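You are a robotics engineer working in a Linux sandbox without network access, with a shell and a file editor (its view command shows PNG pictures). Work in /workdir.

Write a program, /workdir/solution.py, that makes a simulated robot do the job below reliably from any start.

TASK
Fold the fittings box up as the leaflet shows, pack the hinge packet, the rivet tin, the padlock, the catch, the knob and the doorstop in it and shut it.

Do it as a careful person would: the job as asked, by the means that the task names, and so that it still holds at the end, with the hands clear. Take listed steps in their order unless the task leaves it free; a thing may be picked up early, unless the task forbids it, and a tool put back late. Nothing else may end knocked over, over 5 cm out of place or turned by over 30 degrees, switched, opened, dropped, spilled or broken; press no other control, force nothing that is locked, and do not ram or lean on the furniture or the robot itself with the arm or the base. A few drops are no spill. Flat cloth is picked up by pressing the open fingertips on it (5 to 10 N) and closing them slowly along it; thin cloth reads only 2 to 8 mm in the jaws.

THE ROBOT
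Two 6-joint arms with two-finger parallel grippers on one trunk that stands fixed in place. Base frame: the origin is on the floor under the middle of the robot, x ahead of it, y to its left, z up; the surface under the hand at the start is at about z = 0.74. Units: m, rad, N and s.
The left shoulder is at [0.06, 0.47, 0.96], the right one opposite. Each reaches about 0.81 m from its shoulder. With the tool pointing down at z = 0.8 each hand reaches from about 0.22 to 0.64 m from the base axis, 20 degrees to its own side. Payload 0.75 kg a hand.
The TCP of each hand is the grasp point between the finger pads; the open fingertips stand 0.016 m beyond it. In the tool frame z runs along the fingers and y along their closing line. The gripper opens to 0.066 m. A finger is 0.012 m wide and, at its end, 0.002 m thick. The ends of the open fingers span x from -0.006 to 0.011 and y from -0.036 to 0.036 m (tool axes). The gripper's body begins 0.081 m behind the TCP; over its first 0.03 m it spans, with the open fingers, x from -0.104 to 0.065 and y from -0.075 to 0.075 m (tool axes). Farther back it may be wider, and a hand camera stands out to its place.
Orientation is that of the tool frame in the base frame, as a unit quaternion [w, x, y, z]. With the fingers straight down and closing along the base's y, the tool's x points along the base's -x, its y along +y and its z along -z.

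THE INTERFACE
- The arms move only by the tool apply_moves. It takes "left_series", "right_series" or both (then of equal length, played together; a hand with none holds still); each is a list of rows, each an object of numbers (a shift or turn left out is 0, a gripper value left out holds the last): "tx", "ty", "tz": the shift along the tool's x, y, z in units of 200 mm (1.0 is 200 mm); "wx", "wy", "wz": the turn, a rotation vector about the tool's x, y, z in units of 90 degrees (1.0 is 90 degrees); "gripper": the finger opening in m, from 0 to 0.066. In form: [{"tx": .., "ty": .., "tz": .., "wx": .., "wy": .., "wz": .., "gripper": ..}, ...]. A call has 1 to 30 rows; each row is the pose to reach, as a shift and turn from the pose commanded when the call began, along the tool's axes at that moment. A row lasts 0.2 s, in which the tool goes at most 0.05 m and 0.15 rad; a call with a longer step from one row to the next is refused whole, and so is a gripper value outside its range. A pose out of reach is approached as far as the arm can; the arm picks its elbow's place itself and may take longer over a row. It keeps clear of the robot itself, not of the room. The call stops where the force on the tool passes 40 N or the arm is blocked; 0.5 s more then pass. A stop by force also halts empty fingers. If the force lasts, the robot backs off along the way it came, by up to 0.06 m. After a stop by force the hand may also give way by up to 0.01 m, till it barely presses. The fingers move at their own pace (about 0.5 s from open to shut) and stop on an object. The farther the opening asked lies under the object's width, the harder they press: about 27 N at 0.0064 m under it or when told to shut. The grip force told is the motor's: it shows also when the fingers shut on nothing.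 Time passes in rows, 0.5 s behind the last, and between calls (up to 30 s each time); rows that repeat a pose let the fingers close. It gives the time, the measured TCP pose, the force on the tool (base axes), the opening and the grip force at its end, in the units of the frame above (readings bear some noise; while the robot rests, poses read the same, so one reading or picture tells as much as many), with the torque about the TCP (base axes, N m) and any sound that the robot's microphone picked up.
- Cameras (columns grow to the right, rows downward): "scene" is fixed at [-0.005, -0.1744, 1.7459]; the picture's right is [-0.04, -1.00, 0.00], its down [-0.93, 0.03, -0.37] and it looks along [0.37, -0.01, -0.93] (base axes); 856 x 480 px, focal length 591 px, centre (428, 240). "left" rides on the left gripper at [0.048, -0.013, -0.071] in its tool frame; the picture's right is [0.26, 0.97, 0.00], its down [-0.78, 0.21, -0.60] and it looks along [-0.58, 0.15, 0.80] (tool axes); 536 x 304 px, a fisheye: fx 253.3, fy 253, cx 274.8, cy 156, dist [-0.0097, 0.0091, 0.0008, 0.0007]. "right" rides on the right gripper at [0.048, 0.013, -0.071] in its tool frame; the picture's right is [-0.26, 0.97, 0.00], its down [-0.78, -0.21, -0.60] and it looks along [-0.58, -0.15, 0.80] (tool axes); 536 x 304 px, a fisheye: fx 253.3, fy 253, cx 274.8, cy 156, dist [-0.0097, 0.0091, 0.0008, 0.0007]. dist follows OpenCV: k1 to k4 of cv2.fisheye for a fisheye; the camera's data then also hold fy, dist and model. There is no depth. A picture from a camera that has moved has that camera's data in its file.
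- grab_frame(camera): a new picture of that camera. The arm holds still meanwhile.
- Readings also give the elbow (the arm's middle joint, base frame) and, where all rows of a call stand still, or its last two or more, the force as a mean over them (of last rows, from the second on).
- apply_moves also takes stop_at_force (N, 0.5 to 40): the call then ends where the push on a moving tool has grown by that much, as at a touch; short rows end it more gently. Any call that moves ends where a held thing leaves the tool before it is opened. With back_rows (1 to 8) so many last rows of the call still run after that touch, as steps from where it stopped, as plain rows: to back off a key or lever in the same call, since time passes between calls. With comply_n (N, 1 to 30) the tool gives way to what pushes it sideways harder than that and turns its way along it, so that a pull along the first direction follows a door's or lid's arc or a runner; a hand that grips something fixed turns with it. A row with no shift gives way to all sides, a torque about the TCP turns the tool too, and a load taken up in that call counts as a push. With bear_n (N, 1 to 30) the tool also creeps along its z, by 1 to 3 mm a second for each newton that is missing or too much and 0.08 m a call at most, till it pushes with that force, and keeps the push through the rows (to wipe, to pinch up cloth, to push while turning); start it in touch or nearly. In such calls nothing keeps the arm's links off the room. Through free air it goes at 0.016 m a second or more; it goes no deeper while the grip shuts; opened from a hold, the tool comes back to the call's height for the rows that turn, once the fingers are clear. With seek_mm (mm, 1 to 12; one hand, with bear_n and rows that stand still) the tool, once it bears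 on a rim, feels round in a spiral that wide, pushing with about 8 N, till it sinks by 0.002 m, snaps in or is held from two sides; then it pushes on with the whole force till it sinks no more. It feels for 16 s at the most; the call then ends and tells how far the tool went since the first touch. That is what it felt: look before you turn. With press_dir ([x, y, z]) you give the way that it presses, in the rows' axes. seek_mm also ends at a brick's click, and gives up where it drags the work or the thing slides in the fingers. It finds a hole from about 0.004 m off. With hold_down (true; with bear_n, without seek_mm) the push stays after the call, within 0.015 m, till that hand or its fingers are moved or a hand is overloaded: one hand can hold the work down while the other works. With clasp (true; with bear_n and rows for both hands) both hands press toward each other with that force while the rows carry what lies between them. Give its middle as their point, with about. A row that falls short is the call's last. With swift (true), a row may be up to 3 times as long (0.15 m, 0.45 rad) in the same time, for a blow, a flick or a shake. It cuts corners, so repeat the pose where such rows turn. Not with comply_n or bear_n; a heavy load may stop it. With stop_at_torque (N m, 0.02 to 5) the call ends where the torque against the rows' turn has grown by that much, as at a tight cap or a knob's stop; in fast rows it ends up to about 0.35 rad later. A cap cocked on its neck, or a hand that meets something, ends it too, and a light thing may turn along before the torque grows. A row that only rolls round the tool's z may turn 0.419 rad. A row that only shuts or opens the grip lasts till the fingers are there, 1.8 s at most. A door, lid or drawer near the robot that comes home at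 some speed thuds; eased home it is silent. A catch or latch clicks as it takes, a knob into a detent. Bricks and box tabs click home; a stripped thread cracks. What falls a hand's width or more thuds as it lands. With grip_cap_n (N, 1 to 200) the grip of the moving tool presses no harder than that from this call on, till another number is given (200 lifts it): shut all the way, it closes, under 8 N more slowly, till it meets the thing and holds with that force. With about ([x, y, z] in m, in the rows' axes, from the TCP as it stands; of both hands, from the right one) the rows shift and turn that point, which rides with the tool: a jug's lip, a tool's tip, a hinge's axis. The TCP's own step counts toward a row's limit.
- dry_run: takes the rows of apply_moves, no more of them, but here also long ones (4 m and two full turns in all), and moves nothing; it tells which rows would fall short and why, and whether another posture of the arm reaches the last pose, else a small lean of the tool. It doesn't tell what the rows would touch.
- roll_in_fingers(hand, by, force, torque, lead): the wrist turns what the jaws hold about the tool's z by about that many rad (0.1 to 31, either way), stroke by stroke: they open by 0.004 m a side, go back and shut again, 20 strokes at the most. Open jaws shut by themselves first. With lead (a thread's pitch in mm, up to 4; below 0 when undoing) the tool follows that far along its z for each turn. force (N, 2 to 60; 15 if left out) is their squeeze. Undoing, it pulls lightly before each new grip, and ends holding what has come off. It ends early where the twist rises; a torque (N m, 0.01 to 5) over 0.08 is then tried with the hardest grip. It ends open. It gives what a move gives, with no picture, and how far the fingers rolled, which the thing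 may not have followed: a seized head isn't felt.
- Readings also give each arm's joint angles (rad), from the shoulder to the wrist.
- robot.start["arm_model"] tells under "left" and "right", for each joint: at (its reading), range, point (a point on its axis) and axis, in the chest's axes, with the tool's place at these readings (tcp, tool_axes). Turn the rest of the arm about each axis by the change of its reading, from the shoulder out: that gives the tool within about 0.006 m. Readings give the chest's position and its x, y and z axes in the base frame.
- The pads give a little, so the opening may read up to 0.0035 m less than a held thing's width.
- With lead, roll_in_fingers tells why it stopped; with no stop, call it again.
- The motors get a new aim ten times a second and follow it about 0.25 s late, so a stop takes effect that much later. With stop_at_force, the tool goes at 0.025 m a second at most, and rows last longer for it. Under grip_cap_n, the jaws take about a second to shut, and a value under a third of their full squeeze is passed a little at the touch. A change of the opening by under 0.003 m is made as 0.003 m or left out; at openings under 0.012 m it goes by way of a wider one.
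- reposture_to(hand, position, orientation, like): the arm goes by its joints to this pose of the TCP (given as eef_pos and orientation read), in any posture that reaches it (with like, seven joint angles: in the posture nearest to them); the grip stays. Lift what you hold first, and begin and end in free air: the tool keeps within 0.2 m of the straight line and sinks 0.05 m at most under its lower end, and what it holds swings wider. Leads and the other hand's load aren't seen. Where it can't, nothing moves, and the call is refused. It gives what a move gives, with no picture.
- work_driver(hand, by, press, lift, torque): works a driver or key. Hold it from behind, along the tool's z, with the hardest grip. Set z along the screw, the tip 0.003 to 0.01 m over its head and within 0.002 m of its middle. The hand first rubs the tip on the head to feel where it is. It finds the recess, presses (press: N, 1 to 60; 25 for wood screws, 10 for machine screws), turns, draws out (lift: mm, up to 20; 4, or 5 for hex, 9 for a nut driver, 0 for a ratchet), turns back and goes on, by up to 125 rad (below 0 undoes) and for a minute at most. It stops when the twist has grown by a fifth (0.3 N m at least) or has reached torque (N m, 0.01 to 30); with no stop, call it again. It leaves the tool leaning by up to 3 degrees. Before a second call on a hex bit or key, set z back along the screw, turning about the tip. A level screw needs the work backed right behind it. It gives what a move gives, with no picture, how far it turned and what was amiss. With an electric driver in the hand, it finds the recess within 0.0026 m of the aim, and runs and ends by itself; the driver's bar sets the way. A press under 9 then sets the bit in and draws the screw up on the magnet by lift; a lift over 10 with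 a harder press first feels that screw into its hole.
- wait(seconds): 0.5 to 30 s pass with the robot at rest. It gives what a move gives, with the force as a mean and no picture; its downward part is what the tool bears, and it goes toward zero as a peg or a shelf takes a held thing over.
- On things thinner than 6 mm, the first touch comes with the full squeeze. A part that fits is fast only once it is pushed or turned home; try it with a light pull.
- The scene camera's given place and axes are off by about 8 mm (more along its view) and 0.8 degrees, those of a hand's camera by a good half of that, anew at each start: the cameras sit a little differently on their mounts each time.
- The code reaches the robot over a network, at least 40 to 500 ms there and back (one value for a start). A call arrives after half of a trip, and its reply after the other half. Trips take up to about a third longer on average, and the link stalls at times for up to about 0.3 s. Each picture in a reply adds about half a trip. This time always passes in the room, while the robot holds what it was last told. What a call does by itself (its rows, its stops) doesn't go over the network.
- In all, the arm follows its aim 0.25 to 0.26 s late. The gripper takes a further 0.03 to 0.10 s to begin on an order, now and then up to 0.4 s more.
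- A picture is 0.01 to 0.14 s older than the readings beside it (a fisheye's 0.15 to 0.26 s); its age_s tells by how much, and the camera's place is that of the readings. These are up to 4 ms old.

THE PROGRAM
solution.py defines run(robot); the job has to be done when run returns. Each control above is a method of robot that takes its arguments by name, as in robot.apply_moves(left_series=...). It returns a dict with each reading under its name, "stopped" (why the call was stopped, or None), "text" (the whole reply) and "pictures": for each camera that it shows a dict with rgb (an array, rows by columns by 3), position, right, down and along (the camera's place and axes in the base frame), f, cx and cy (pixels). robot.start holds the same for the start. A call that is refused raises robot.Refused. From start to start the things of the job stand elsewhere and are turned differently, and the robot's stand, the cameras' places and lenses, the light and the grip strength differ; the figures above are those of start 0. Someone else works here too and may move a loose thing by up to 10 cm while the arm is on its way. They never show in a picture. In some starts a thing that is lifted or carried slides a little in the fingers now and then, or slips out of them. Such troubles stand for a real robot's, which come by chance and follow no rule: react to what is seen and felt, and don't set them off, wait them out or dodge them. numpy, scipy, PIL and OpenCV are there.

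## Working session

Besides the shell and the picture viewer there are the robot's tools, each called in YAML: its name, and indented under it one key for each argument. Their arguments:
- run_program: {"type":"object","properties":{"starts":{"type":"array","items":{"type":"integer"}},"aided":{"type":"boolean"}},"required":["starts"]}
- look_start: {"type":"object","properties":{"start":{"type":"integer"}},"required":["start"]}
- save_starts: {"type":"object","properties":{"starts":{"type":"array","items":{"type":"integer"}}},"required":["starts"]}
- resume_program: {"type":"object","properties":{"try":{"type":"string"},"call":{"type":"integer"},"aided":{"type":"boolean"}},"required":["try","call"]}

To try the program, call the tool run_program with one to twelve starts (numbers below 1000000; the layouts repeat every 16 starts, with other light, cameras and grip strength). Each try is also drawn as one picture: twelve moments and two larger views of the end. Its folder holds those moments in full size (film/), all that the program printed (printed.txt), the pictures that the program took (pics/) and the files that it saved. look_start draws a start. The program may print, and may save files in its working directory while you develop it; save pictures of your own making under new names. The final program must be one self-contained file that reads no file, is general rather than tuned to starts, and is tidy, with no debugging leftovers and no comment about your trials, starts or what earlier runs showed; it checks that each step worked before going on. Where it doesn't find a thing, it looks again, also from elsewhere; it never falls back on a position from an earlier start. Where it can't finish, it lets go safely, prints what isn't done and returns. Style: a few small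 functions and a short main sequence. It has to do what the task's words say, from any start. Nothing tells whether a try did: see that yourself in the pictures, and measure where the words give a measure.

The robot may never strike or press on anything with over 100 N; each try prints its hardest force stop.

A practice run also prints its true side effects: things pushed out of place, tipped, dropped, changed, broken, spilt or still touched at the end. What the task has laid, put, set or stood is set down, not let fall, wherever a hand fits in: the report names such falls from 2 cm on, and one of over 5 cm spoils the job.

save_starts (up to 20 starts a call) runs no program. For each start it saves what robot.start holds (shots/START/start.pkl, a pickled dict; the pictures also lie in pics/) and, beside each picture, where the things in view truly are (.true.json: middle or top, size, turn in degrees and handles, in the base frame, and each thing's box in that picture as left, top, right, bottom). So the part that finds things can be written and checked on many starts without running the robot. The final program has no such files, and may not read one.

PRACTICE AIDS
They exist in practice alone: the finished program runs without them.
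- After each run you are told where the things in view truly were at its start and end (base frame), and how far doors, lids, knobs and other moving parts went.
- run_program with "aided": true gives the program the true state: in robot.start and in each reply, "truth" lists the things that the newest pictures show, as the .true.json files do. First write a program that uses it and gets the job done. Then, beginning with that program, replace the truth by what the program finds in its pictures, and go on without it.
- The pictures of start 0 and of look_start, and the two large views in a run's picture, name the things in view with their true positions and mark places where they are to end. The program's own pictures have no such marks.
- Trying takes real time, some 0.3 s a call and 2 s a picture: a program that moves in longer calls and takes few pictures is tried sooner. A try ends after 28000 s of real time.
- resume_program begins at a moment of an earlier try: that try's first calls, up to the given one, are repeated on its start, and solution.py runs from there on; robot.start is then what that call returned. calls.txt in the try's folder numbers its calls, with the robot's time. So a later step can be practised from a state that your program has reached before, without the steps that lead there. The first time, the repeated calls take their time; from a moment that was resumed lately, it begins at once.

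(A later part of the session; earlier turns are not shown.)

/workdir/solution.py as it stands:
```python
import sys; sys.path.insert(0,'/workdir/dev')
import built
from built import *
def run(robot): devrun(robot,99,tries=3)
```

```bash
cd /workdir && cat src/i_*.py src/j_*.py src/k_*.py; cat dev/build.py dev/m1.py; ls dev; cat dev/sum.sh
```

```text
# ---------------------------------------------------------------- holding and dragging the box

class Hold(namedtuple('Hold', 'spot azimuth lean width push', defaults=(90, 45, 40, (0, 0, -19)))):
    """How a hand presses on the box. At azimuth 90 its fingers lean toward the other arm."""

    def goal(self, box, arm):
        return at(box, self.spot, tool(-self.azimuth * arm.side, self.lean), self.width)


ON_BASE = Hold((0, -5, 3))
BEHIND_BASE = Hold((0, -55, 3), width=OPEN)
ON_LID = {u: Hold((u, -178, 3)) for u in (-30, 30)}
BY_LID_HINGE = Hold((0, -163, 3))
ON_FRONT_WALL = Hold((0, 69, 55), push=(0, -3, -15))


def let_go(job, *arms):
    """Takes the hands off the box."""
    arms = [arm for arm in arms or job.arms if arm.holding]
    for arm in arms:
        arm.holding, arm.steady = None, False
    if arms:
        paths = [[arm.goal.eased(), arm.goal.raised(25)] for arm in arms]
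        job.move(arms[0], *paths[0], also=paths[1] if paths[1:] else ())


def press(job, arm, how, firmly=False):
    """Sets a hand's fingertips on the box."""
    job.travel(arm, how.goal(job.box, arm).raised(35))
    job.look(arm)
    goal = how.goal(job.box, arm)
    job.move(arm, goal.raised(6))
    job.settle(arm, 3)
    job.move(arm, goal, goal.pushing(job.box.axes @ how.push * 0.75), step=3)
    arm.holding, arm.steady, arm.sense = how, firmly, arm.sense * (not firmly)
    job.move(arm, goal.pushing(job.box.axes @ how.push))


def hold(job, arm, how):
    """Holds the box down with one hand."""
    if arm.holding != how:
        let_go(job)
        press(job, arm, how, firmly=True)


def light_hold(job, arm, spots, place):
    """The hold on one of some spots that has the most reach and room both where the box is and at another place."""
    def spare(how, box):
        q, ease = arm.solve(how.goal(box, arm))
        balls, card = arm.balls(q, how.width), box.surface()
        distances = cKDTree(np.vstack([job.solids, card[card[:, 2] > BENCH + 6]])).query(balls[:, :3])[0]
        return min(ease, (distances - balls[:, 3]).min(), headroom(balls)[balls[:, 3] > 30].min() - 20, 30)

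    holds = [Hold((*spot, 3), azimuth, lean, 50, (0, 0, -8)) for spot in spots for azimuth in (90, 60, 120) for lean in (15, 30, 45)]
    return max(holds, key=lambda how: min(spare(how, job.box), spare(how, Box(*place, job.box.angles))))


def drag(job, place):
    """Slides the box over the bench to a place, with both hands pressed lightly on it."""
    def miss():
        return norm((job.box.place - place) * (1.2, 0.8, 3))

    def path(arm):
        start = arm.goal
        goals = [Goal(stage.point(job.box.local(start.tip)), stage.axes @ job.box.axes.T @ start.axes, *start[2:])
                 for stage in (Box(*p) for p in np.linspace(job.box.place, place, 5))]
        return [goal.pushing(3.6 * unit(goals[-1].tip - start.tip)) for goal in goals]

    def finish(arm):
        end = arm.goal
        return [end._replace(tip=end.tip + (end.tip - arm.tip) * (1, 1, 0)), end.eased()]

    for tolerance in (10, 10, 13, 16):
        if miss() < tolerance:
            return
        let_go(job)
        front = [(0, 105), (-50, 155)] if job.box.angle('front') < 5 else [(0, 10), (0, -30)]
        for arm, spots in zip(job.arms, (front, [(0, -200), (-30, -230), (30, -230), (50, -165)])):
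            press(job, arm, light_hold(job, arm, spots, place))
        job.move(job.left, *path(job.left), also=path(job.right), step=12, turn=0.05)
        dbg(state='dragged')
        job.move(job.left, *finish(job.left), also=finish(job.right))
        job.box = Box(*place, job.box.angles)
        let_go(job)
        job.look(*job.arms, shift=12)
    if miss() > 20:
        raise Failed('the box does not slide into place')


# ---------------------------------------------------------------- folding

def spring(length, angle, lever):
    """The force with which a hinge of some length resists being bent."""
    return 1.08 * length * np.radians(max(min(angle, 21), 0.45 * angle)) / lever


class Crease:
    """A panel that lies flat, and the poses in which one fingertip bends it up from behind its free edge."""

    def __init__(self, name, point, reach, length, azimuth, lean, force, scoop=7):
        self.name, self.point, self.reach, self.length = name, vec(*point, SKIN), reach, length
        self.axis, self.upright = vec(*PANELS[name].axis, 0), tool(azimuth, lean)
        self.outward, self.force, self.scoop = np.cross(UP, self.axis), force, scoop
        self.finger = np.sign(self.upright[:, 1] @ self.outward)

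    def axes(self, tilt):
        return rotation(-self.axis * np.radians(tilt)) @ self.upright

    def turned(self, angle):
        return rotation(self.axis * np.radians(angle))

    def goal(self, box, angle, beyond=0, depth=0, behind=1.5, inward=0, lift=0):
        """The finger at the panel's edge, or beyond it, or some depth down its back, pushing inward and lifting."""
        tilt, turn = np.interp(angle, (50, 100), (self.scoop, 25)), self.turned(angle)
        p = self.point + turn @ (self.outward * (self.reach + beyond) - UP * behind)
        p -= depth * self.turned(max(angle, 94 - tilt)) @ self.outward
        return at(box, vec(*p[:2], max(p[2], 0)), self.axes(tilt), OPEN - 36 * ramp(angle, 95, 135), self.finger,
                  turn @ (UP * lift - self.outward * inward))


SIDES = Crease('far side', (96.4, 15), 51.4, 141, -90, 30, 10), Crease('near side', (-96.4, 15), 51.4, 141, -90, 12, 12)
WINGS = Crease('far wing', (92.3, -205), 43.2, 126, 90, 30, 10), Crease('near wing', (-92.3, -205), 43.2, 126, 90, 12, 12)
FRONT = Crease('front', (0, 74.1), 105.9, 195, 0, 8, 6.5, 18)
FLAP = Crease('flap', (0, -263.3), 42.8, 175, 0, 8, 13)


def pry(job, arm, crease, force):
    """Presses a fingertip against a flat panel's edge and lifts the panel by it, so that it stays off the bench."""
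    def goal(angle, **options):
        return crease.goal(job.box, angle, **options)

    def braced(angle):
        return held.pushing(job.box.axes @ crease.outward * 0.55 * force * np.cos(np.radians(angle)))

    def lift(*angles):
        job.move(arm, *(goal(a, behind=1, inward=force, lift=spring(crease.length, a, crease.reach) + 2)
                        for a in angles), also=[braced(a) for a in angles], step=30, hold=6)

    held = job.other(arm).goal
    job.travel(arm, goal(0, beyond=5).raised(25))
    job.move(arm, goal(0, beyond=5).raised(7))
    job.settle(arm, 1)
    job.look(arm)
    job.box.angles[crease.name] = 1
    job.move(arm, goal(0, beyond=4).raised(3), goal(0, beyond=4, lift=-4), step=2)
    arm.steady = True
    job.move(arm, goal(0, inward=force, lift=-4), also=[braced(0)], step=2)
    arm.steady = False
    dbg(state='0')
    lift(4, 8, 12, 16, 20)
    dbg(state='20')
    lift(23, 26, 29, 32)
    dbg(state='pried')
    job.move(arm, goal(32), goal(32, beyond=15), also=[held])
    job.look(arm, scan={crease.name: range(1, 32, 6)})


def bend(job, arm, crease, end, dwell):
    """Bends a raised panel over to an angle and keeps it there a while, so that the card takes a set."""
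    def pushed(a):
        lift = spring(crease.length, a, crease.reach - 14) * (1 - 0.4 * ramp(a, 90, 150)) + 6 * ramp(a, 150, 172)
        return crease.goal(job.box, a, depth=14, inward=150 / crease.reach * ramp(a, 80, 40), lift=lift)

    start = job.box.angle(crease.name)
    job.travel(arm, crease.goal(job.box, max(start - 12, 30), beyond=15))
    job.settle(arm, 2)
    job.move(arm, crease.goal(job.box, max(start - 12, min(start, 30)), beyond=6, depth=14), step=15)
    job.move(arm, *map(pushed, np.linspace(start, end, int((end - start) / 10) + 2)), step=15)
    job.wait(dwell)
    dbg(state='bent')
    arm.bias, rest = np.zeros(6), 0.58 * end
    job.move(arm, *(crease.goal(job.box, a, depth=14) for a in np.linspace(end, rest - 18, 8)))
    job.move(arm, arm.goal.raised(35))
    if rest > 70:  # an upright panel is best seen from inside
        job.travel(arm, at(job.box, crease.point - 80 * crease.outward + UP * 85, crease.upright))
    ears = {name: (-5,) for name, panel in PANELS.items() if panel.parent == crease.name and 'ear' in name}
    job.look(*job.arms, scan={crease.name: (start, *rest + np.arange(-28, 15, 7)), **ears})


def fold(job, arm, how, crease, end, dwell, least):
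    """Creases a panel, while the other hand holds the box, until it stands at some least angle by itself."""
    hold(job, job.other(arm), how)
    job.unsure, bends = [crease.name], 0
    for tries in range(10):
        angle = job.box.angle(crease.name)
        if angle >= least - 4 * max(bends - 1, 0):
            return
        if crease.reach * np.radians(angle) < 7:
            pry(job, arm, crease, crease.force * (1 + 0.1 * (tries % 3)))
        else:
            bend(job, arm, crease, min(end + 6 * bends, 172), dwell)
            bends += 1
    raise Failed(f'the {crease.name} does not stay up')


def ear_goal(box, name, angle, width=12, above=0, off=1.5, force=0):
    """The narrowly open fingers astride an ear's end, one of them against its outer face."""
    su, sv = (1 if 'far' in name else -1), (1 if 'front' in name else -1)
    p, axes = box.on(name, (su * (118.4 + above), sv * 119.7, -off), {name: angle})
    down, along, normal = -su * axes[:, 0], axes[:, 1], axes[:, 2]
    if su > 0:  # on the far side the hand leans away from the leaflet
        out = vec(0.7, -0.7 * sv, 0)
        down = unit(down + 0.22 * (out @ along) * along + 0.18 * max(out @ normal, 0) * normal)
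    x = unit(sv * (along - down * (along @ down)))
    return Goal(box.point(p + normal * width / 2), box.axes @ vec(x, np.cross(down, x), down).T, width,
                box.axes @ normal * force)


def fold_ear(job, arm, how, name, end, least):
    """Swings an ear of a standing side wall in, until it stays at some least angle."""
    def goal(*arguments, **options):
        return ear_goal(job.box, name, *arguments, **options)

    hold(job, job.other(arm), how)
    job.unsure = [name]
    for _ in range(3):
        start = job.box.angle(name)
        if start >= least:
            return
        job.travel(arm, goal(start, 30, above=45, off=15))
        job.settle(arm, 2)
        job.look(arm, scan={name: ()})
        start = job.box.angle(name)
        job.move(arm, goal(start, 30, off=15), goal(start, off=5))
        job.move(arm, *(goal(a, force=spring(60, a, 48)) for a in np.linspace(start, end, int((end - start) / 7.5) + 1)),
                 step=15, turn=0.14)
        job.wait(6)
        dbg(state='bent')
        arm.bias, rest = np.zeros(6), 0.58 * end
        job.move(arm, *map(goal, np.linspace(end, rest, 6)), goal(rest, 24, off=12), goal(rest, 24, above=60, off=12),
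                 turn=0.14)
        job.look(*job.arms, scan={name: (start, *rest + np.arange(-28, 15, 7))})
        end += 5
    if job.box.angle(name) < least - 10:
        raise Failed(f'the {name} does not stay in')


def prefold_wall(job):
    """Takes the half raised front wall between the fingers and turns them, which bends its two upper hinges."""
    def goal(front, tilt, width=8, reach=48, off=2):
        p, _ = job.box.on('front', (0, 74.1 + reach, off), {'front': front})
        return at(job.box, p, FRONT.axes(tilt), width, -FRONT.finger)

    arm, front = job.left, job.box.angle('front')
    hold(job, job.right, BEHIND_BASE)
    job.unsure = ['front', 'top', 'inner']
    job.travel(arm, goal(front, 90 - front, 30, 125, 15))
    job.move(arm, goal(front, 90 - front, 30, off=15), goal(front, 90 - front, off=4))
    job.move(arm, *(goal(front + (20 - front) * t, 90 - front + (front - 123) * t) for t in np.linspace(0.2, 1, 5)))
    job.settle(arm, 2)
    job.wait(6)
    dbg(state='bent')
    arm.bias = np.zeros(6)
    job.move(arm, goal(30, -10), goal(40, 0), goal(40, 0, 30, off=10))
    job.move(arm, arm.goal.raised(80))
    job.look(*job.arms, scan={'front': (35, 49), 'top': (50,), 'inner': (3, 18, 33)})


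def roll_wall(job):
    """Rolls the inner wall over the ears and down inside, while the other finger pushes the front wall upright."""
    def goal(front, roll, reach=38, off=0, astride=False):
        angles = {'front': front, 'top': min(roll, 90), 'inner': max(roll - 90, 0)}
        p, axes = job.box.on('inner', (0, 131.9 + reach, -SKIN - off), angles)
        tilt = 20 * ramp(roll, 160, 110)
        width = (77 + 33 / np.tan(np.radians(front)) - p[1]) / np.cos(np.radians(tilt)) if astride else OPEN
        return at(job.box, (0, *p[1:]), FRONT.axes(tilt), min(width, OPEN), -FRONT.finger, 2 * axes[:, 2])

    arm, front, roll = job.left, job.box.angle('front'), job.box.angle('top') + job.box.angle('inner')
    hold(job, job.right, BEHIND_BASE)
    job.unsure = ['front', 'top', 'inner']
    if roll < 90:
        job.travel(arm, goal(front, roll, 30, 20).raised(20))
        job.move(arm, goal(front, roll, 30, 20))
        job.settle(arm, 2)
        job.move(arm, *(goal(*way) for way in np.linspace((front, roll, 30), (70, 85, 38), 5)), step=15)
        dbg(state='85')
        job.move(arm, goal(72, 100), goal(75, 112), step=10)
    else:
        job.travel(arm, goal(front, min(roll, 150), astride=True).raised(60))
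        job.settle(arm, 2)
        job.move(arm, goal(front, min(roll, 150), astride=True), step=10)
    roll = np.clip(roll, 112, 150)
    job.move(arm, *(goal(max(a, front), roll, astride=True) for a in (75, 82, 90)), step=5)
    dbg(state='112')
    job.move(arm, *(goal(90, max(a, roll), astride=True) for a in (120, 135, 150, 160)), step=10)
    dbg(state='160')


def seat_tabs(job):
    """Pinches the inner wall against the front wall and drags it down till its tabs click or it goes no further."""
    def goal(z, width, push=0):
        return at(job.box, (0, max(76, 70 + width / 2) - width / 2, z), FRONT.axes(0), width, push=(0, 0, push))

    arm, clicks, slides = job.left, job.clicks, 0
    for _ in range(4):
        if job.clicks >= clicks + 2 or slides == 2 or arm.width > 38:
            break
        width = max(arm.width, 15) + 3
        job.grip(arm, width, 3, grip_cap_n=200)
        job.move(arm, goal(11, width), step=3)
        dbg(state='low')
        z = job.box.local(arm.tip)[2]
        job.move(arm, goal(z, width), goal(z, 12), goal(z, 0, 3), hold=8)
        dbg(state='pinched')
        if arm.width < 10.5:
            job.move(arm, goal(z, 0, -18), hold=2)
            job.move(arm, goal(z - 2, 0, -18), hold=15, grip_cap_n=10)
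            slides += job.box.local(arm.tip)[2] < z - 4
            dbg(state='dragged')
    job.move(arm, goal(15, max(arm.width + 10, 30)), hold=3, grip_cap_n=200)
    job.move(arm, arm.goal.raised(90))
    return job.clicks >= clicks + 2 or slides == 2
# ---------------------------------------------------------------- the lid

def lid_goal(box, back, lid=0, reach=118, off=0, force=0):
    """The fingertips on the lid's outer face at some reach from its hinge; under a low lid, the fingers at its edge."""
    angles, axes = {'back': back, 'lid': lid}, tool(90, 45)
    p, panel = box.on('lid', (0, -125 - reach, -SKIN - off), angles)
    if back < 45:
        p = np.maximum(box.on('lid', (0, -264.8, -SKIN), angles)[0] + axes @ (5 + off, 0, 140 - reach), (-99, -999, 8))
    else:
        p -= 4.5 * axes[:, 0] * np.clip(8 * axes[:, 0] @ panel[:, 2], -1, 1)
    return Goal(box.point(p), box.axes @ axes, 40, box.axes @ panel[:, 2] * force)


def slope(box):
    return box.angle('back') + 0.73 * box.angle('lid')


def lift_lid(job):
    """Lifts the lid by its flap, so that it stays far enough off the bench for the fingers to get under it."""
    def goal(back, lid, flap, width, reach=22):
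        p, _ = job.box.on('flap', (0, -263.3 - reach, 0), {'back': back, 'lid': lid, 'flap': flap})
        return at(job.box, p, FLAP.axes(90 - back - lid - flap), width)

    def now():
        return [job.box.angle(name) for name in ('back', 'lid', 'flap')]

    arm = job.right
    hold(job, job.left, ON_FRONT_WALL)
    job.travel(arm, goal(*now(), 35, 60))
    job.settle(arm, 2)
    job.look(arm, scan={'flap': ()})
    job.move(arm, goal(*now(), 35))
    job.grip(arm, 0)
    job.move(arm, *(goal(*angles, 0) for angles in np.linspace(now(), (55, 12, 50), 7)), step=20)
    job.wait(4)
    dbg(state='lifted')
    job.move(arm, goal(25, 5, 60, 0))
    job.grip(arm, 35, 3)
    job.move(arm, goal(25, 5, 60, 35, 70))
    job.look(*job.arms, scan={'back': range(0, 37, 6), 'lid': (1,)})


def raise_lid(job):
    """Gets the right hand's fingers under the lid and pushes the back wall upright."""
    job.unsure = ['back', 'lid']
    for _ in range(2):
        if slope(job.box) < 14:
            lift_lid(job)
    hold(job, job.left, ON_FRONT_WALL)
    job.travel(job.right, lid_goal(job.box, slope(job.box), reach=160))
    job.settle(job.right, 2)
    job.look(job.right, scan={'back': ()})
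    job.move(job.right, lid_goal(job.box, slope(job.box)), step=8)
    job.move(job.right, *(lid_goal(job.box, a, force=0.7) for a in np.linspace(slope(job.box), 92, 12)), step=20)
    dbg(state='raised')


def crease_back(job):
    """Stands the back wall up and keeps it there a while. It then leans back far enough for the packing."""
    raise_lid(job)
    job.wait(4)
    job.move(job.right, *(lid_goal(job.box, a) for a in (80, 65, 50, 40)), lid_goal(job.box, 33, reach=170), step=20)
    job.look(*job.arms, scan={'back': range(21, 58, 6), 'lid': (1,)})
    let_go(job)
    if slope(job.box) < 26:
        raise Failed('the back wall does not stay up')


def tuck_flap(job):
    """Tips the raised lid over, then backs the box with one hand while the other guides the flap in behind the wall."""
    def goal(lid, flap, reach=26, off=0, force=0, down=0):
        p, axes = job.box.on('flap', (0, -263.3 - reach, -SKIN - off), {'back': 90, 'lid': lid, 'flap': flap})
        return at(job.box, p, FRONT.axes(45), 31, FRONT.finger, axes[:, 2] * force - UP * down)

    def behind(v, z=39, force=0):
        return at(job.box, (0, v, z), tool(90, 45), push=(0, force, 0))

    left, right = job.arms
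    job.move(right, *(lid_goal(job.box, 90, a, force=1.5) for a in (10, 20, 30, 40, 50, 62)), step=15)
    right.holding = True
    let_go(job, left)
    job.move(left, at(job.box, (0, 125, 100), tool(-90, 45), 40))
    job.settle(right, 2)
    job.look(left, scan={'back': (90,), 'lid': (54, 62, 70), 'flap': (50, 65)})
    lid, flap = job.box.angle('lid'), job.box.angle('flap')
    job.travel(left, goal(lid, flap, 60, 30))
    job.move(left, goal(lid, flap, off=12))
    job.settle(left, 2)
    job.look(left, scan={'lid': (), 'flap': ()})
    lid, flap = job.box.angle('lid'), job.box.angle('flap')
    job.move(left, goal(lid + 2, flap + 3, force=1), step=5)
    job.move(right, lid_goal(job.box, 90, lid, off=15), behind(-100, 70), behind(-95))
    job.move(right, behind(-82, force=2), step=5)
    job.settle(right, 2)
    dbg(state='backed')
    job.move(left, *(goal(64, a, force=1 + 3 * ramp(a, 60, 100)) for a in np.linspace(flap + 10, 118, 5)), step=8)
    dbg(state='118')
    job.move(left, goal(70, 118, force=4, down=1.5), goal(78, 116, force=4, down=1.5), step=6)
    dbg(state='78')
    job.move(left, at(job.box, (0, 75, 60), FRONT.axes(45), 31, FRONT.finger), step=5)
    job.move(left, at(job.box, (0, 120, 110), FRONT.axes(45), 31), also=[behind(-82)], step=10)
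    job.look(left, scan={'lid': range(36, 91, 9), 'flap': (70, 95)})


def press_lid(job):
    """Presses the lid home near its front edge."""
    def goal(z, force=0):
        return at(job.box, (0, 52, z), FRONT.axes(20), 0, push=(0, 0, -force))

    job.move(job.left, goal(110))
    job.move(job.left, goal(54, 4), goal(54, 12), step=8)
    job.wait(6)
    dbg(state='home')
    job.move(job.left, goal(90), at(job.box, (0, 130, 120), FRONT.axes(20), 40),
             also=[at(job.box, (0, -130, 60), tool(90, 45))], step=10)
    job.right.holding = None
    job.wait(5)
    job.look(*job.arms, scan={'lid': range(44, 99, 8), 'flap': (85,)})
# ---------------------------------------------------------------- the job

def stations(job):
    """Where the box is to lie for the side walls, the front wall, the lid's panels and the back wall."""
    edge = MAP[job.room.bench & (abs(MAP[..., 1]) < 10)][:, 0].min()
    return vec((np.clip(edge + 162, 400, 422), 75, 0), (390, 40, 0), (np.clip(edge + 150, 392, 410), 95, 0), (385, 10, 0))


def get_ready(job):
    calibrate(job, [(-60, 10, 0), (-20, 40, 90), (-130, 40, -90), (-30, 40, -90)])


def make_room(job):
    clear_way(job, stations(job))
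    drag(job, stations(job)[0])
    calibrate(job, [(30, 40, -90), (0, 10, 0), (-100, 15, -45), (-80, 40, 90)])


def fold_sides(job):
    drag(job, stations(job)[0])
    for crease in SIDES:
        fold(job, job.left, ON_BASE, crease, 151, 6, 79)


def fold_front_ears(job):
    drag(job, stations(job)[1])
    for name in ('near front ear', 'far front ear'):
        fold_ear(job, job.left, BEHIND_BASE, name, 133, 64)


def fold_front(job):
    drag(job, stations(job)[1])
    fold(job, job.left, BEHIND_BASE, FRONT, 97, 6, 38)
    if job.box.angle('top') < 30:
        prefold_wall(job)


def lock_front(job):
    roll_wall(job)
    job.locked = seat_tabs(job)
    if not job.locked:
        job.look(*job.arms, scan={'front': (40, 55, 90), 'top': (50, 70), 'inner': (10, 55, 105)})
        raise Failed('the tabs do not click')
    job.box.angles.update(dict.fromkeys(WALLS, 90), top=80, inner=100)


def fold_lid_panels(job):
    drag(job, stations(job)[2])
    for crease, u in zip(WINGS, (-30, 30)):
        fold(job, job.right, ON_LID[u], crease, 172, 1.5, 88)
    fold(job, job.right, BY_LID_HINGE, FLAP, 112, 3, 52)


def fold_back_ears(job):
    drag(job, stations(job)[3])
    for name in ('near back ear', 'far back ear'):
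        fold_ear(job, job.right, ON_FRONT_WALL, name, 146, 78)


def pack_all(job):
    survey(job)
    for name in FITTINGS:
        pack(job, name)


def shut(job):
    raise_lid(job)
    tuck_flap(job)
    if job.box.angle('lid') < 68:
        raise Failed('the flap has not gone in')
    press_lid(job)
    if job.box.angle('lid') < 85:
        raise Failed('the lid does not stay shut')


STEPS = {'finding the box': get_ready, 'making room': make_room, 'the side walls': fold_sides,
         'the front ears': fold_front_ears, 'the front wall': fold_front, 'locking the front wall': lock_front,
         'the wings and the flap': fold_lid_panels, 'the back ears': fold_back_ears, 'the back wall': crease_back,
         'packing': pack_all, 'shutting the lid': shut}


def withdraw(job):
    """Lets go of the box and takes both hands out of the way."""
    for arm in job.arms:
        arm.holding = None
        arm.rest()
        if arm.tip[2] < BENCH + 120:
            job.grip(arm, min(arm.width + 15, OPEN))
            job.move(arm, arm.goal.backed(40), arm.goal.backed(40).raised(30), step=15)
    job.park()


def attempt(job, step, tries=4):
    """Does a step; after a failure it lets go, looks at everything anew and tries again."""
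    for k in range(tries):
        try:
            if k:
                withdraw(job)
                survey(job)
                if job.unsure:
                    inspect(job)
            step(job)
            job.unsure = []
            return True
        except Failed as trouble:
            print('Trouble:', trouble)
            dbg(failed=trouble)
    return False


def run(robot):
    job, left = Job(robot), list(STEPS)
    while left and attempt(job, STEPS[left[0]]):
        left.pop(0)
    attempt(job, withdraw)
    print('Not done: ' + ', '.join(left) if left else 'The box is folded, packed and shut.')
import glob,sys,re
src=''.join(open(f).read().rstrip('\n')+'\n\n\n' for f in sorted(glob.glob('/workdir/src/[a-z]_*.py'))).rstrip('\n')+'\n'
if sys.argv[1:]==['final']:
    open('/workdir/solution.py','w').write(''.join(l for l in src.splitlines(True) if 'dbg(' not in l))
else:
    open('/workdir/dev/built.py','w').write(src+'\n'+open('/workdir/dev/tail.py').read())
    open('/workdir/solution.py','w').write("import sys; sys.path.insert(0,'/workdir/dev')\nimport built\nfrom built import *\n"+open(sys.argv[1]).read())
def run(robot): devrun(robot,99,tries=3)
__pycache__
an10.py
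an10b.py
an10c.py
build.py
built.py
cal.pkl
ctl.py
data.py
design.py
ev1.py
ev2.py
ev3.py
ev4.py
ev5.py
ev6.py
fr2.py
fric.py
job.py
kin.py
lib.py
m1.py
m2.py
m3.py
m4.py
m5.py
mos.py
old.py
ov.py
p.sh
reach.py
reach2.py
rect.py
s14.py
shots.py
stiff.py
sum.sh
t.py
tail.py
tops.py
views.py
vis.py
zoom.py
#!/bin/bash
# sum.sh RUN from-step [to-step] [width] : compact log
d=/workdir/runs/$1; [ -d $d ] || d=$(ls -d /workdir/runs/$1*)
for r in $d; do echo "## $(basename $r)"; awk -v s="==== step ${2:-0} " -v e="==== step $((${3:-98}+1)) " 'index($0,s)==1{p=1} index($0,e)==1{p=0} p' $r/log.txt | grep -v "sight\|look . press\|look . pry\|look lr drag\|state dragged\|state 0\|state 20\| plan \| held \|!! .* stopped in row" | sed -E 's/ (T|I|fbe|nbe|fw|nw)=-?[0-9]+(\/-?[0-9]+)?\b/ &/g; s/  (T|I)=(8[0-9]|9[0-9]|10[0-9])(\/[0-9]+)?//g; s/  (fbe|nbe|fw|nw)=(8[0-9]|9[0-9])\b( |$)/\3/g; s/  (fbe|nbe|fw|nw)=(8[0-9]|9[0-9])\b( |$)/\3/g; s/ +/ /g; s/the force on the tool passed its limit at/FORCE/; s/ \(the readings are from after the stop\)//; s/; the commanded pose is now the measured one//' | cut -c1-${4:-220}; done
```

```bash
cd /workdir && cat dev/tail.py dev/views.py; ls runs | tail -20; cat dev/s14.py
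```

```text
import pickle,glob,time,os,sys
np.set_printoptions(suppress=True,linewidth=200,precision=1)
TRUE={'front':'front wall','top':'wall top','inner':'inner wall','back':'back wall','lid':'lid','flap':'lid flap','far side':'left side','near side':'right side','far front ear':'left front ear','near front ear':'right front ear','far back ear':'left back ear','near back ear':'right back ear','far wing':'left lid wing','near wing':'right lid wing'}
def say(*a):
    with open('log.txt','a') as f: print(*a,file=f)
class D: truth={}; n=0; job=None; log=[]; pics=0; quiet=False
def tbox():
    t=D.truth.get('fittings box')
    return t and Box(t['centre'][0]*1000,t['centre'][1]*1000,t['yaw']%360-180,{k:D.truth[n]['now'] for k,n in TRUE.items() if n in D.truth})
def tplace(k):
    t=D.truth.get(k)
    if not t: return None
    c=np.array(t['centre'])*1000; c[2]=BENCH
    if k=='padlock': c=c-12*yawed(t['yaw'])[:,0]
    return vec(*c,t['yaw'])
def take(r):
    for t in r.get('truth',[]): D.truth[t['name'].replace('fittings box ','')]=t
_call=Rig.call
def call(self,control,**a):
    if D.job is not self: D.job=self; take(self.robot.start)
    try: r=_call(self,control,**a)
    except Failed as e: D.n+=1; raise
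    D.n+=1; take(r)
    for h in('left','right'):
        F=r.get(h+'_wrist_force')
        if F is not None and norm(F)>33 and control=='apply_moves': say('   force',D.n,h,np.round(F),sys._getframe(3).f_code.co_name)
    for l in r['text'].split('\n'):
        if l and not l.startswith(('left_','right_','chest','time_s','left joints','right joints','taken','stops so far')): say('   !!',D.n,l[:200])
    return r
Rig.call=call
_view=Job.view
def view(self,arm=None):
    v=_view(self,arm); v.n=D.n
    D.log.append(dict(n=D.n,cam=arm.name if arm else 'scene',position=v.position,axes=v.axes,free=np.packbits(v.free),box=(self.box.place.copy(),dict(self.box.angles)),truth=dict(D.truth),places=dict(self.places),errors=self.errors.copy(),
        arms={a.name:dict(q=a.joints,reading=a.reading,tip=a.tip,axes=a.axes,position=a.position,width=a.width) for a in self.arms},caller=sys._getframe(2).f_code.co_name))
    return v
Job.view=view
def save(): pickle.dump(D.log,open('views.pkl','wb'))
SHORT={'front':'F','top':'T','inner':'I','back':'B','lid':'L','flap':'P','far side':'fs','near side':'ns','far front ear':'ffe','near front ear':'nfe','far back ear':'fbe','near back ear':'nbe','far wing':'fw','near wing':'nw'}
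def hands(j):
    t=tbox() or j.box
    return ' '.join(f"{a.name[0]}{np.round(t.local(a.tip)).astype(int)}e{np.round((a.tip-a.goal.tip)@t.axes).astype(int)}w{a.width:.0f}F{norm(j.reply[a.name+'_wrist_force']):.0f}" for a in j.arms if norm(a.goal.tip-a.park.tip)>60)
def dbg(**k):
    j=D.job; T=f"{D.n} t{j.reply['time_s']:.0f}"
    for key,v in k.items():
        t=tbox()
        if key=='route':
            if v[2]>3: say('   route',D.n+1,v[0],v[1],round(v[2]),v[3])
        elif key=='sight': say(T,'sight',v[0] and v[0].name,f'{v[2].share:.2f}',v[2].cameras[0][:3],np.degrees(v[2].cameras[0][3:]))
        elif key=='misfit': D.misfit=v
        elif key=='found': pass
        elif key=='look':
            arms,hinge,f=v; b=f.box; D.log[-1]['fit']=(b.place.copy(),dict(b.angles))
            for l in D.log[-max(len(arms),1):]: l['fit']=(b.place.copy(),dict(b.angles)); l['hinge']=hinge; l['group']=D.n
            names=[n for n in SHORT if (hinge and n in hinge) or (t and abs(b.angle(n)-t.angle(n))>5)]
            say(T,'look',''.join(a.name[0] for a in arms) or 'S',sys._getframe(2).f_code.co_name,f'{f.share:.2f}',np.round(b.place).astype(int),b.place-t.place if t else '',*[f"{SHORT[n]}={b.angle(n):.0f}/{t.angle(n) if t else 0:.0f}" for n in names])
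        elif key=='item':
            p=tplace(v[0]); e=v[1]-p if p is not None and v[1] is not None else None
            if e is not None: tn=FITTINGS[v[0]].turns; e[3]=(e[3]+tn/2)%tn-tn/2 if tn else 0
            if sys._getframe(1).f_code.co_name!='survey' or v[2]<0.55 or (e is not None and norm(e[:2])>15): say(T,'item',v[0],None if v[1] is None else np.round(v[1]).astype(int),f'{v[2]:.2f}',e)
        elif key=='plan':
            c=v[2]; say(T,'plan',v[0],f'{v[1]:.1f}',c and (c.arm.name,np.round(c.take.axes[:,2],2).tolist(),np.round(c.place).astype(int).tolist()))
        elif key=='state':
            if D.aided:
                j.view(); t=tbox()
            say(T,'state',v,*([np.round(t.place).astype(int)]+[f'{SHORT[n]}={a:.0f}' for n,a in t.angles.items() if abs(a)>3 and not(j.locked and n in WALLS and abs(a-90)<4)] if t else []),hands(j))
        elif key=='failed':
            import traceback
            say(T,'FAILED',v,[f'{f.name}:{f.lineno}' for f in traceback.extract_tb(v.__traceback__)[1:]],hands(j))
        else: say(T,key,v)
def checkpoint(job,k):
    r,rep=job.robot,job.reply; job.robot=None; job.reply={a:b for a,b in rep.items() if a!='pictures'}
    pickle.dump((job,D.n,D.truth),open(f'ck{k}.pkl','wb')); job.robot,job.reply=r,rep
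    say(f"==== step {k} call {D.n} t{rep['time_s']:.0f} cpu{time.process_time():.0f}",time.strftime('%H:%M'),list(STEPS)[k] if k<len(STEPS) else 'end')
def restore(robot,states=True):
    D.aided='truth' in robot.start and states; t=robot.start['time_s']; job,first=Job(robot),0
    if t>1:
        for f in sorted(glob.glob('/workdir/runs/*/log.txt'),reverse=True):
            for k,n,tt in re.findall(r'==== step (\d+) call (\d+) t(\d+)',open(f).read()):
                if abs(int(tt)-t)<1.1 and not first and os.path.exists(f.replace('log.txt',f'ck{k}.pkl')):
                    j,n,truth=pickle.load(open(f.replace('log.txt',f'ck{k}.pkl'),'rb'))
                    if all(np.allclose(j.reply[h+'_joint angles'],robot.start[h+'_joint angles'],atol=0.004) for h in('left','right')):
                        job,D.n,D.truth,first=j,n,truth,int(k); job.robot=robot; job.unsure=[]; say("restored",f,k); [setattr(a,'steady',getattr(a,'steady',False)) for a in job.arms]
        assert first
    D.job=job; take(robot.start)
    return job,first
def devrun(robot,last=99,tries=4,states=True,begun=None):
    job,first=begun or restore(robot,states)
    try:
        for k in range(first,min(last+1,len(STEPS))):
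            checkpoint(job,k)
            if not attempt(job,list(STEPS.values())[k],tries): print('stopped in step',k); return job
        checkpoint(job,k+1)
        if k+1==len(STEPS): attempt(job,withdraw); print('done')
    finally: save()
    return job
from lib import *
def load(run):
    d=sorted(glob.glob(f'/workdir/runs/{run}*'))[0]; L=pickle.load(open(d+'/views.pkl','rb'))
    fs={int(f.split('/')[-1].split('_')[0]):f for f in glob.glob(d+'/pics/*.png')}
    fs=[f for n,f in sorted(fs.items()) if n]
    for l,f in zip(L,fs[-len(L):]): l['f']=f; assert l['cam'] in f,(l['n'],f)
    return L
def getview(l):
    v=View(loadpic(l['f'])); v.position,v.axes=l['position'],l['axes']; v.free=np.unpackbits(l['free'])[:v.free.size].reshape(v.free.shape); return v
def tbox(l):
    T=l['truth']; t=T['fittings box']
    return Box(t['centre'][0]*1000,t['centre'][1]*1000,t['yaw']%360-180,{k:T[n]['now'] for k,n in TRUE.items() if n in T})
def tplace(l,k):
    t=l['truth'].get(k)
    if not t: return None
    c=np.array(t['centre'])*1000; c[2]=BENCH
    if k=='padlock': c=c-12*yawed(t['yaw'])[:,0]
    return vec(*c,t['yaw'])
if __name__=='__main__':
    L=load(sys.argv[1]); sel=sys.argv[2] if len(sys.argv)>2 else ':'
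    L=eval(f'L[{sel}]') if ':' in sel else [l for l in L if l['n'] in eval(f'[{sel}]')]
    T=[]
    for l in L:
        v=getview(l); b=l.get('fit'); im=overlay(v,Box(*b[0],b[1]) if b and len(sys.argv)<5 else None,mask=False)
        if l['cam']=='scene': im=im[90:394,130:666].copy()
        T.append(label(im,f"{l['n']} {l['cam']} {l['caller']}"))
    sheet(T,int(sys.argv[3]) if len(sys.argv)>3 else 3)
074_start3
075_start0
075_start11
075_start5
075_start8
076_start0
077_start0
078_start0
078_start11
078_start5
079_start3
079_start8
080_start0
080_start1
080_start13
080_start14
080_start2
080_start3
080_start6
080_start8
from views import *
L=load('080_start14'); l=L[0]; v=getview(l); t=tbox(l); print(t.place)
f=search_box(v,Box(0,0),range(-180,180,4)); print(f.box.place,f.share,f.score)
g=fit_box(f.box,[v],6); print(g.box.place,g.share,g.score)
h=fit_box(t,[v],6); print(h.box.place,h.share,h.score)
sheet([overlay(v,f.box,k=2)],1)
```

```bash
cd /workdir && dev/sum.sh 080_start2 0 99 200
```

```text
## 080_start2
==== step 0 call 0 t0 cpu0 19:36 finding the box
5 t10 item hinge packet [ 402 -466 740 -4] 0.78 [-12.5 13.5 0. -1. ]
5 t10 item padlock [ 518 -394 740 178] 0.76 [-13. 10.3 0. 2. ]
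5 t10 look S calibrate 0.53 [438 7 -10] [ 4.4 13.5 -0.9]
30 t84 look S calibrate 0.53 [435 -8 -9] [ 0.5 -1.8 0.1]
==== step 1 call 30 t84 cpu10 19:37 making room
35 t94 item catch [535 204 740 174] 0.83 [-1. -5.5 0. 1. ]
53 t125 item knob [322 275 740 0] 0.92 [-0.5 -1. 0. 0. ]
69 t150 item doorstop [470 252 740 0] 0.96 [-2. -1.5 0. 0. ]
126 t239 look S calibrate 0.53 [411 70 0] [ 0.5 -3.6 -0.3]
156 t330 look S calibrate 0.53 [411 72 0] [ 1. -1.6 -0.2]
==== step 2 call 156 t330 cpu27 19:41 the side walls
 force 169 left [ 32. -12. -0.] pry
173 t362 state pried [409 74 0] fs=38 l[106 14 39]e[-4 7 5]w66F27 r[ 1 -2 7]e[-2 0 1]w41F27
181 t379 state bent [408 73 0] fs=139 ffe=-10 fbe=-10 l[59 10 34]e[5 2 5]w30F9 r[ 1 -1 6]e[-3 -1 0]w40F25
187 t386 look lr bend 0.50 [409 72 1] [ 1. -1.2 0.5] fs=81/82 ffe=-5/-1 fbe=-0/-1
199 t406 state pried [408 70 1] fs=82 ns=30 l[-107 11 30]e[ 0 -3 -3]w66F17 r[ 0 -1 6]e[-4 -4 0]w39F28
206 t422 state bent [409 70 1] fs=82 ns=149 nfe=-38 nbe=-38 l[-49 12 28]e[2 1 0]w29F15 r[ 0 -1 6]e[-2 -3 0]w40F28
212 t430 look lr bend 0.43 [410 69 1] [ 0.7 -0.7 -0.1] ns=88/88 nfe=-5/-18 nbe=-5/-18
==== step 3 call 212 t430 cpu30 19:43 the front ears
 route 214 right 21 5 [-20, 154]
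242 t481 look l fold_ear 0.46 [396 46 0] [0.3 0.1 0.1] nfe=-4/-18 nbe=-5/-18
245 t495 state bent [396 46 0] fs=82 ns=84 nfe=142 nbe=-18 l[-71 29 23]e[-7 -5 -2]w12F5 r[ 1 -53 6]e[2 0 0]w66F25
249 t499 look lr fold_ear 0.44 [396 46 0] [-0.3 0.2 -0. ] nfe=84/84 nbe=-5/-18
254 t507 look l fold_ear 0.48 [400 46 0] [ 3.6 -0.1 0.5] ffe=-0/-0 nbe=-5/-18
257 t520 state bent [396 45 0] fs=75 ns=83 ffe=133 nfe=84 nbe=-18 l[72 33 32]e[ 1 -3 3]w12F13 r[ 2 -52 6]e[ 2 -1 0]w66F26
261 t525 look lr fold_ear 0.42 [398 44 0] [ 1.5 -0.9 0.1] ffe=78/78 nbe=-5/-18
==== step 4 call 261 t525 cpu34 19:44 the front wall
273 t542 state pried [396 45 0] fs=75 ns=83 ffe=78 nfe=84 nbe=-18 l[ -2 116 71]e[ -8 -18 4]w66F7 r[ 2 -53 6]e[ 2 -1 0]w66F24
288 t559 state pried [396 45 0] fs=75 ns=83 ffe=78 nfe=84 nbe=-18 l[ -3 116 75]e[ -9 -18 7]w66F7 r[ 2 -53 6]e[ 2 -1 0]w66F24
303 t577 state pried [396 45 0] F=26 T=13 I=12 fs=75 ns=83 ffe=78 nfe=84 nbe=-18 l[ 4 122 71]e[ -1 -11 4]w66F9 r[ 2 -53 6]e[ 2 -1 0]w66F27
310 t594 state bent [396 45 0] F=91 T=7 I=6 fs=75 ns=83 ffe=92 nfe=84 nbe=-18 l[ 5 34 107]e[ 0 -2 0]w66F8 r[ 2 -53 6]e[ 2 -1 0]w66F27
315 t597 look lr bend 0.39 [397 45 0] [ 0.7 -0.1 -0.5] F=52/51 nbe=-5/-18
319 t614 state bent [397 45 0] F=22 I=10 fs=75 ns=83 ffe=78 nfe=84 nbe=-18 l[ 6 121 23]e[ 1 -1 1]w8F11 r[ 1 -53 6]e[ 3 -1 0]w66F27
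324 t619 look lr prefold_wall 0.31 [397 45 0] [-0.3 -0.5 -0.3] F=36/35 T=48/47 I=-2/2 nbe=-5/-18
==== step 5 call 324 t619 cpu38 19:46 locking the front wall
328 t628 state 85 [397 45 0] F=82 T=64 I=4 fs=75 ns=83 ffe=97 nfe=89 nbe=-18 l[ 6 83 58]e[ 1 1 -1]w66F10 r[ 1 -53 6]e[ 3 -1 0]w66F27
331 t632 state 112 [397 45 0] F=86 I=23 fs=90 ns=83 ffe=89 nfe=89 nbe=-18 l[ 9 58 33]e[5 4 1]w48F13 r[ 2 -53 6]e[ 3 -1 0]w66F27
334 t636 state 160 [397 45 0] F=89 I=59 fs=90 ns=83 ffe=90 nfe=90 nbe=-18 l[ 9 63 20]e[ 5 -1 2]w24F3 r[ 1 -52 7]e[ 3 -1 1]w66F6
337 t639 state low [396 50 0] F=89 I=58 fs=90 ns=83 ffe=90 nfe=90 nbe=-18 l[ 8 61 16]e[ 2 -3 4]w27F7 r[ 2 -57 7]e[3 0 1]w66F4
339 t643 state pinched [396 50 0] F=89 fs=89 ns=83 ffe=90 nfe=90 nbe=-18 l[ 8 65 26]e[ 2 -6 9]w17F16 r[ 3 -57 8]e[3 0 2]w66F2
342 t646 state low [398 46 -1] F=89 I=75 fs=89 ns=83 ffe=90 nfe=90 nbe=-18 l[10 66 23]e[ 8 -3 11]w20F14 r[ 2 -52 9]e[3 1 3]w66F5
344 t650 state pinched [394 46 -1] F=89 T=72 fs=89 ns=83 ffe=90 nfe=90 nbe=-18 l[ 8 67 33]e[ 2 -8 10]w12F14 r[ 5 -51 9]e[3 2 3]w66F2
347 t654 state low [395 46 -1] F=89 fs=89 ns=83 ffe=90 nfe=90 nbe=-18 l[13 66 22]e[ 8 -3 10]w18F13 r[ 4 -51 9]e[3 2 3]w66F2
349 t657 state pinched [393 47 -1] F=90 T=70 fs=88 ns=83 ffe=90 nfe=90 nbe=-18 l[11 67 32]e[ 4 -7 10]w10F14 r[ 5 -51 9]e[2 2 3]w66F3
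355 t667 state low [392 46 -1] F=90 T=78 fs=89 ns=83 ffe=90 nfe=90 nbe=-18 l[13 66 19]e[ 5 -3 7]w18F7 r[ 7 -51 9]e[2 1 2]w66F1
357 t670 state pinched [392 47 -2] F=90 T=79 fs=89 ns=83 ffe=90 nfe=90 nbe=-18 l[12 70 28]e[ 5 -3 9]w8F14 r[ 8 -52 9]e[2 1 2]w66F2
 !! 360 heard: click, click
==== step 6 call 363 t681 cpu39 19:48 the wings and the flap
403 t746 state pried [405 92 -1] nbe=-18 fw=39 l[ -30 -181 6]e[-2 2 0]w41F26 r[ 93 -202 35]e[-5 -4 6]w66F24
413 t760 state bent [406 91 -2] nbe=-18 fw=172 l[ -29 -181 6]e[-2 2 -1]w40F22 r[ 54 -199 15]e[ 0 -2 -1]w29F23
419 t768 look lr bend 0.43 [404 91 -1] [-2.1 0.4 0.8] fw=96/99
 force 437 right [-24. -16. 17.] pry
441 t804 state pried [405 96 -2] nbe=-18 nw=36 l[ 33 -181 6]e[-1 6 -1]w39F27 r[ -91 -203 31]e[2 2 2]w66F16
449 t816 state bent [406 96 -1] nbe=-18 nw=172 l[ 30 -183 6]e[1 5 0]w40F26 r[ -49 -205 14]e[ 3 -3 0]w31F18
455 t822 look lr bend 0.56 [406 96 -1] [-0.1 -0.1 -0.2] nbe=-4/-18 nw=98/98
472 t852 FAILED stopped in row 3 (right hand): FORCE 40 N ['fold_lid_panels:1685', 'fold:1389', 'pry:1347', 'move:822', 'play:807'] l[ 3 -167 6]e[0 0 0]w40F2 r[ 8 -276 5]e[0 0 0]w66F1
481 t871 look S attempt 0.46 [405 93 -2] [ 2.1 -2.1 -0.4] nbe=-5/-18
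490 t893 look S inspect 0.46 [403 96 -2] [0.2 0.6 0.1] P=0/0
521 t948 state pried [401 99 -1] P=35 nbe=-18 l[ 0 -167 6]e[ 0 2 -1]w40F25 r[ 6 -267 30]e[4 3 2]w66F18
530 t962 state bent [400 100 -1] P=110 nbe=-18 l[ 1 -168 6]e[0 3 0]w40F25 r[ 7 -231 43]e[2 2 3]w51F6
535 t966 look lr bend 0.47 [401 99 -1] [ 0.8 -0.9 0.4] P=62/62 nbe=-5/-18
==== step 7 call 535 t966 cpu51 19:53 the back ears
581 t1041 look r fold_ear 0.46 [385 7 0] [-0.6 -0.5 0.9] nbe=-7/-17
584 t1055 state bent [386 8 -1] P=62 nbe=145 l[ 0 63 58]e[-1 -1 -1]w40F16 r[-72 -27 24]e[1 2 1]w12F5
588 t1059 look lr fold_ear 0.47 [386 8 -1] [ 0.1 0.3 -0. ] nbe=85/86
593 t1067 look r fold_ear 0.47 [388 10 0] [1.8 1.8 0.9] fbe=0/-0
596 t1081 state bent [386 8 -1] P=62 fbe=155 l[ 0 64 58]e[-1 -1 -1]w40F17 r[ 79 -21 28]e[4 3 5]w12F18
600 t1085 look lr fold_ear 0.47 [387 8 -1] [ 1.1 -0.1 0.3] fbe=92/92
==== step 8 call 600 t1085 cpu57 19:55 the back wall
603 t1091 look r lift_lid 0.43 [385 3 -1] [-1. -5.3 0.1] P=68/62
607 t1102 state lifted [386 8 -1] L=12 P=54 nw=98 l[ 0 64 57]e[-1 0 -1]w40F19 r[ 5 -156 191]e[ 1 -3 0]w2F13
613 t1108 look lr lift_lid 0.48 [387 9 -1] [ 2.4 2.1 -0.3] B=21/-0 L=-3/-0
617 t1118 look r raise_lid 0.49 [383 4 0] [-0.7 -4.1 1. ] B=23/-0
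619 t1124 state raised [385 9 0] B=82 L=10 P=62 nw=98 l[ 1 62 57]e[-2 -1 -1]w40F18 r[ 1 -80 168]e[ 2 -2 1]w40F12
624 t1132 look lr crease_back 0.54 [387 10 -1] [ 1.9 1.4 -0.7] B=39/83 L=-0/0
==== step 9 call 625 t1135 cpu59 19:56 packing
630 t1146 look S pack_all 0.41 [389 12 -1] [ 4. 2.7 -0.8] P=68/62
635 t1154 item hinge packet [ 416 -480 740 -3] 0.95 [0.5 0.5 0. 0. ]
656 t1192 item rivet tin [ 328 -354 740 0] 0.94 [0. 0.5 0. 0. ]
674 t1224 item padlock [ 529 -402 740 177] 0.83 [-2. 1.8 0. 1. ]
691 t1261 item catch [538 340 740 2] 0.90 [-1. -2.5 0. 2. ]
709 t1293 item knob [292 343 740 0] 0.89 [0.5 0. 0. 0. ]
726 t1324 item doorstop [559 281 740 0] 0.96 [-1. -2. 0. 0.]
==== step 10 call 741 t1347 cpu64 19:59 shutting the lid
752 t1362 look r raise_lid 0.63 [385 14 -1] [ 0.6 0.7 -0.2] B=36/37
754 t1368 state raised [388 18 2] B=37 L=19 P=62 nw=98 l[ 0 63 57]e[-1 2 -1]w40F20 r[-10 -76 169]e[-2 1 2]w40F11
760 t1375 look l tuck_flap 0.47 [394 18 -1] [ 0.7 -1.2 -0.1] B=90/90 L=61/61 P=39/36
764 t1382 look l tuck_flap 0.44 [385 20 -1] [-8.5 1.2 -0. ] L=52/60 P=43/36
770 t1391 state backed [394 23 -1] B=90 L=53 P=53 nw=98 l[ -6 50 141]e[ 0 0 -1]w31F10 r[ -9 -84 43]e[ 1 -2 1]w66F8
772 t1394 state 118 [394 22 -1] B=84 L=68 P=110 nw=98 l[ -3 35 103]e[ 3 -3 4]w31F13 r[ -5 -84 44]e[ 5 -4 2]w66F7
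774 t1397 state 78 [394 20 -1] B=86 L=80 P=109 nw=97 l[-4 44 69]e[ 2 -2 2]w32F7 r[ -4 -82 45]e[ 6 -4 3]w66F6
778 t1401 look l tuck_flap 0.50 [394 20 -1] [ 0.5 -0.5 -0.3] L=78/80 P=89/93
781 t1413 state home [394 20 -2] B=89 L=94 P=86 nw=97 l[ 5 59 47]e[ 1 6 -7]w0F15 r[ -2 -83 46]e[ 6 -4 4]w66F3
786 t1422 look lr press_lid 0.56 [394 21 -2] [-0.2 1.2 -0.6] L=93/95 P=85/85 nbe=80/86
==== step 11 call 786 t1422 cpu66 20:01 end
```

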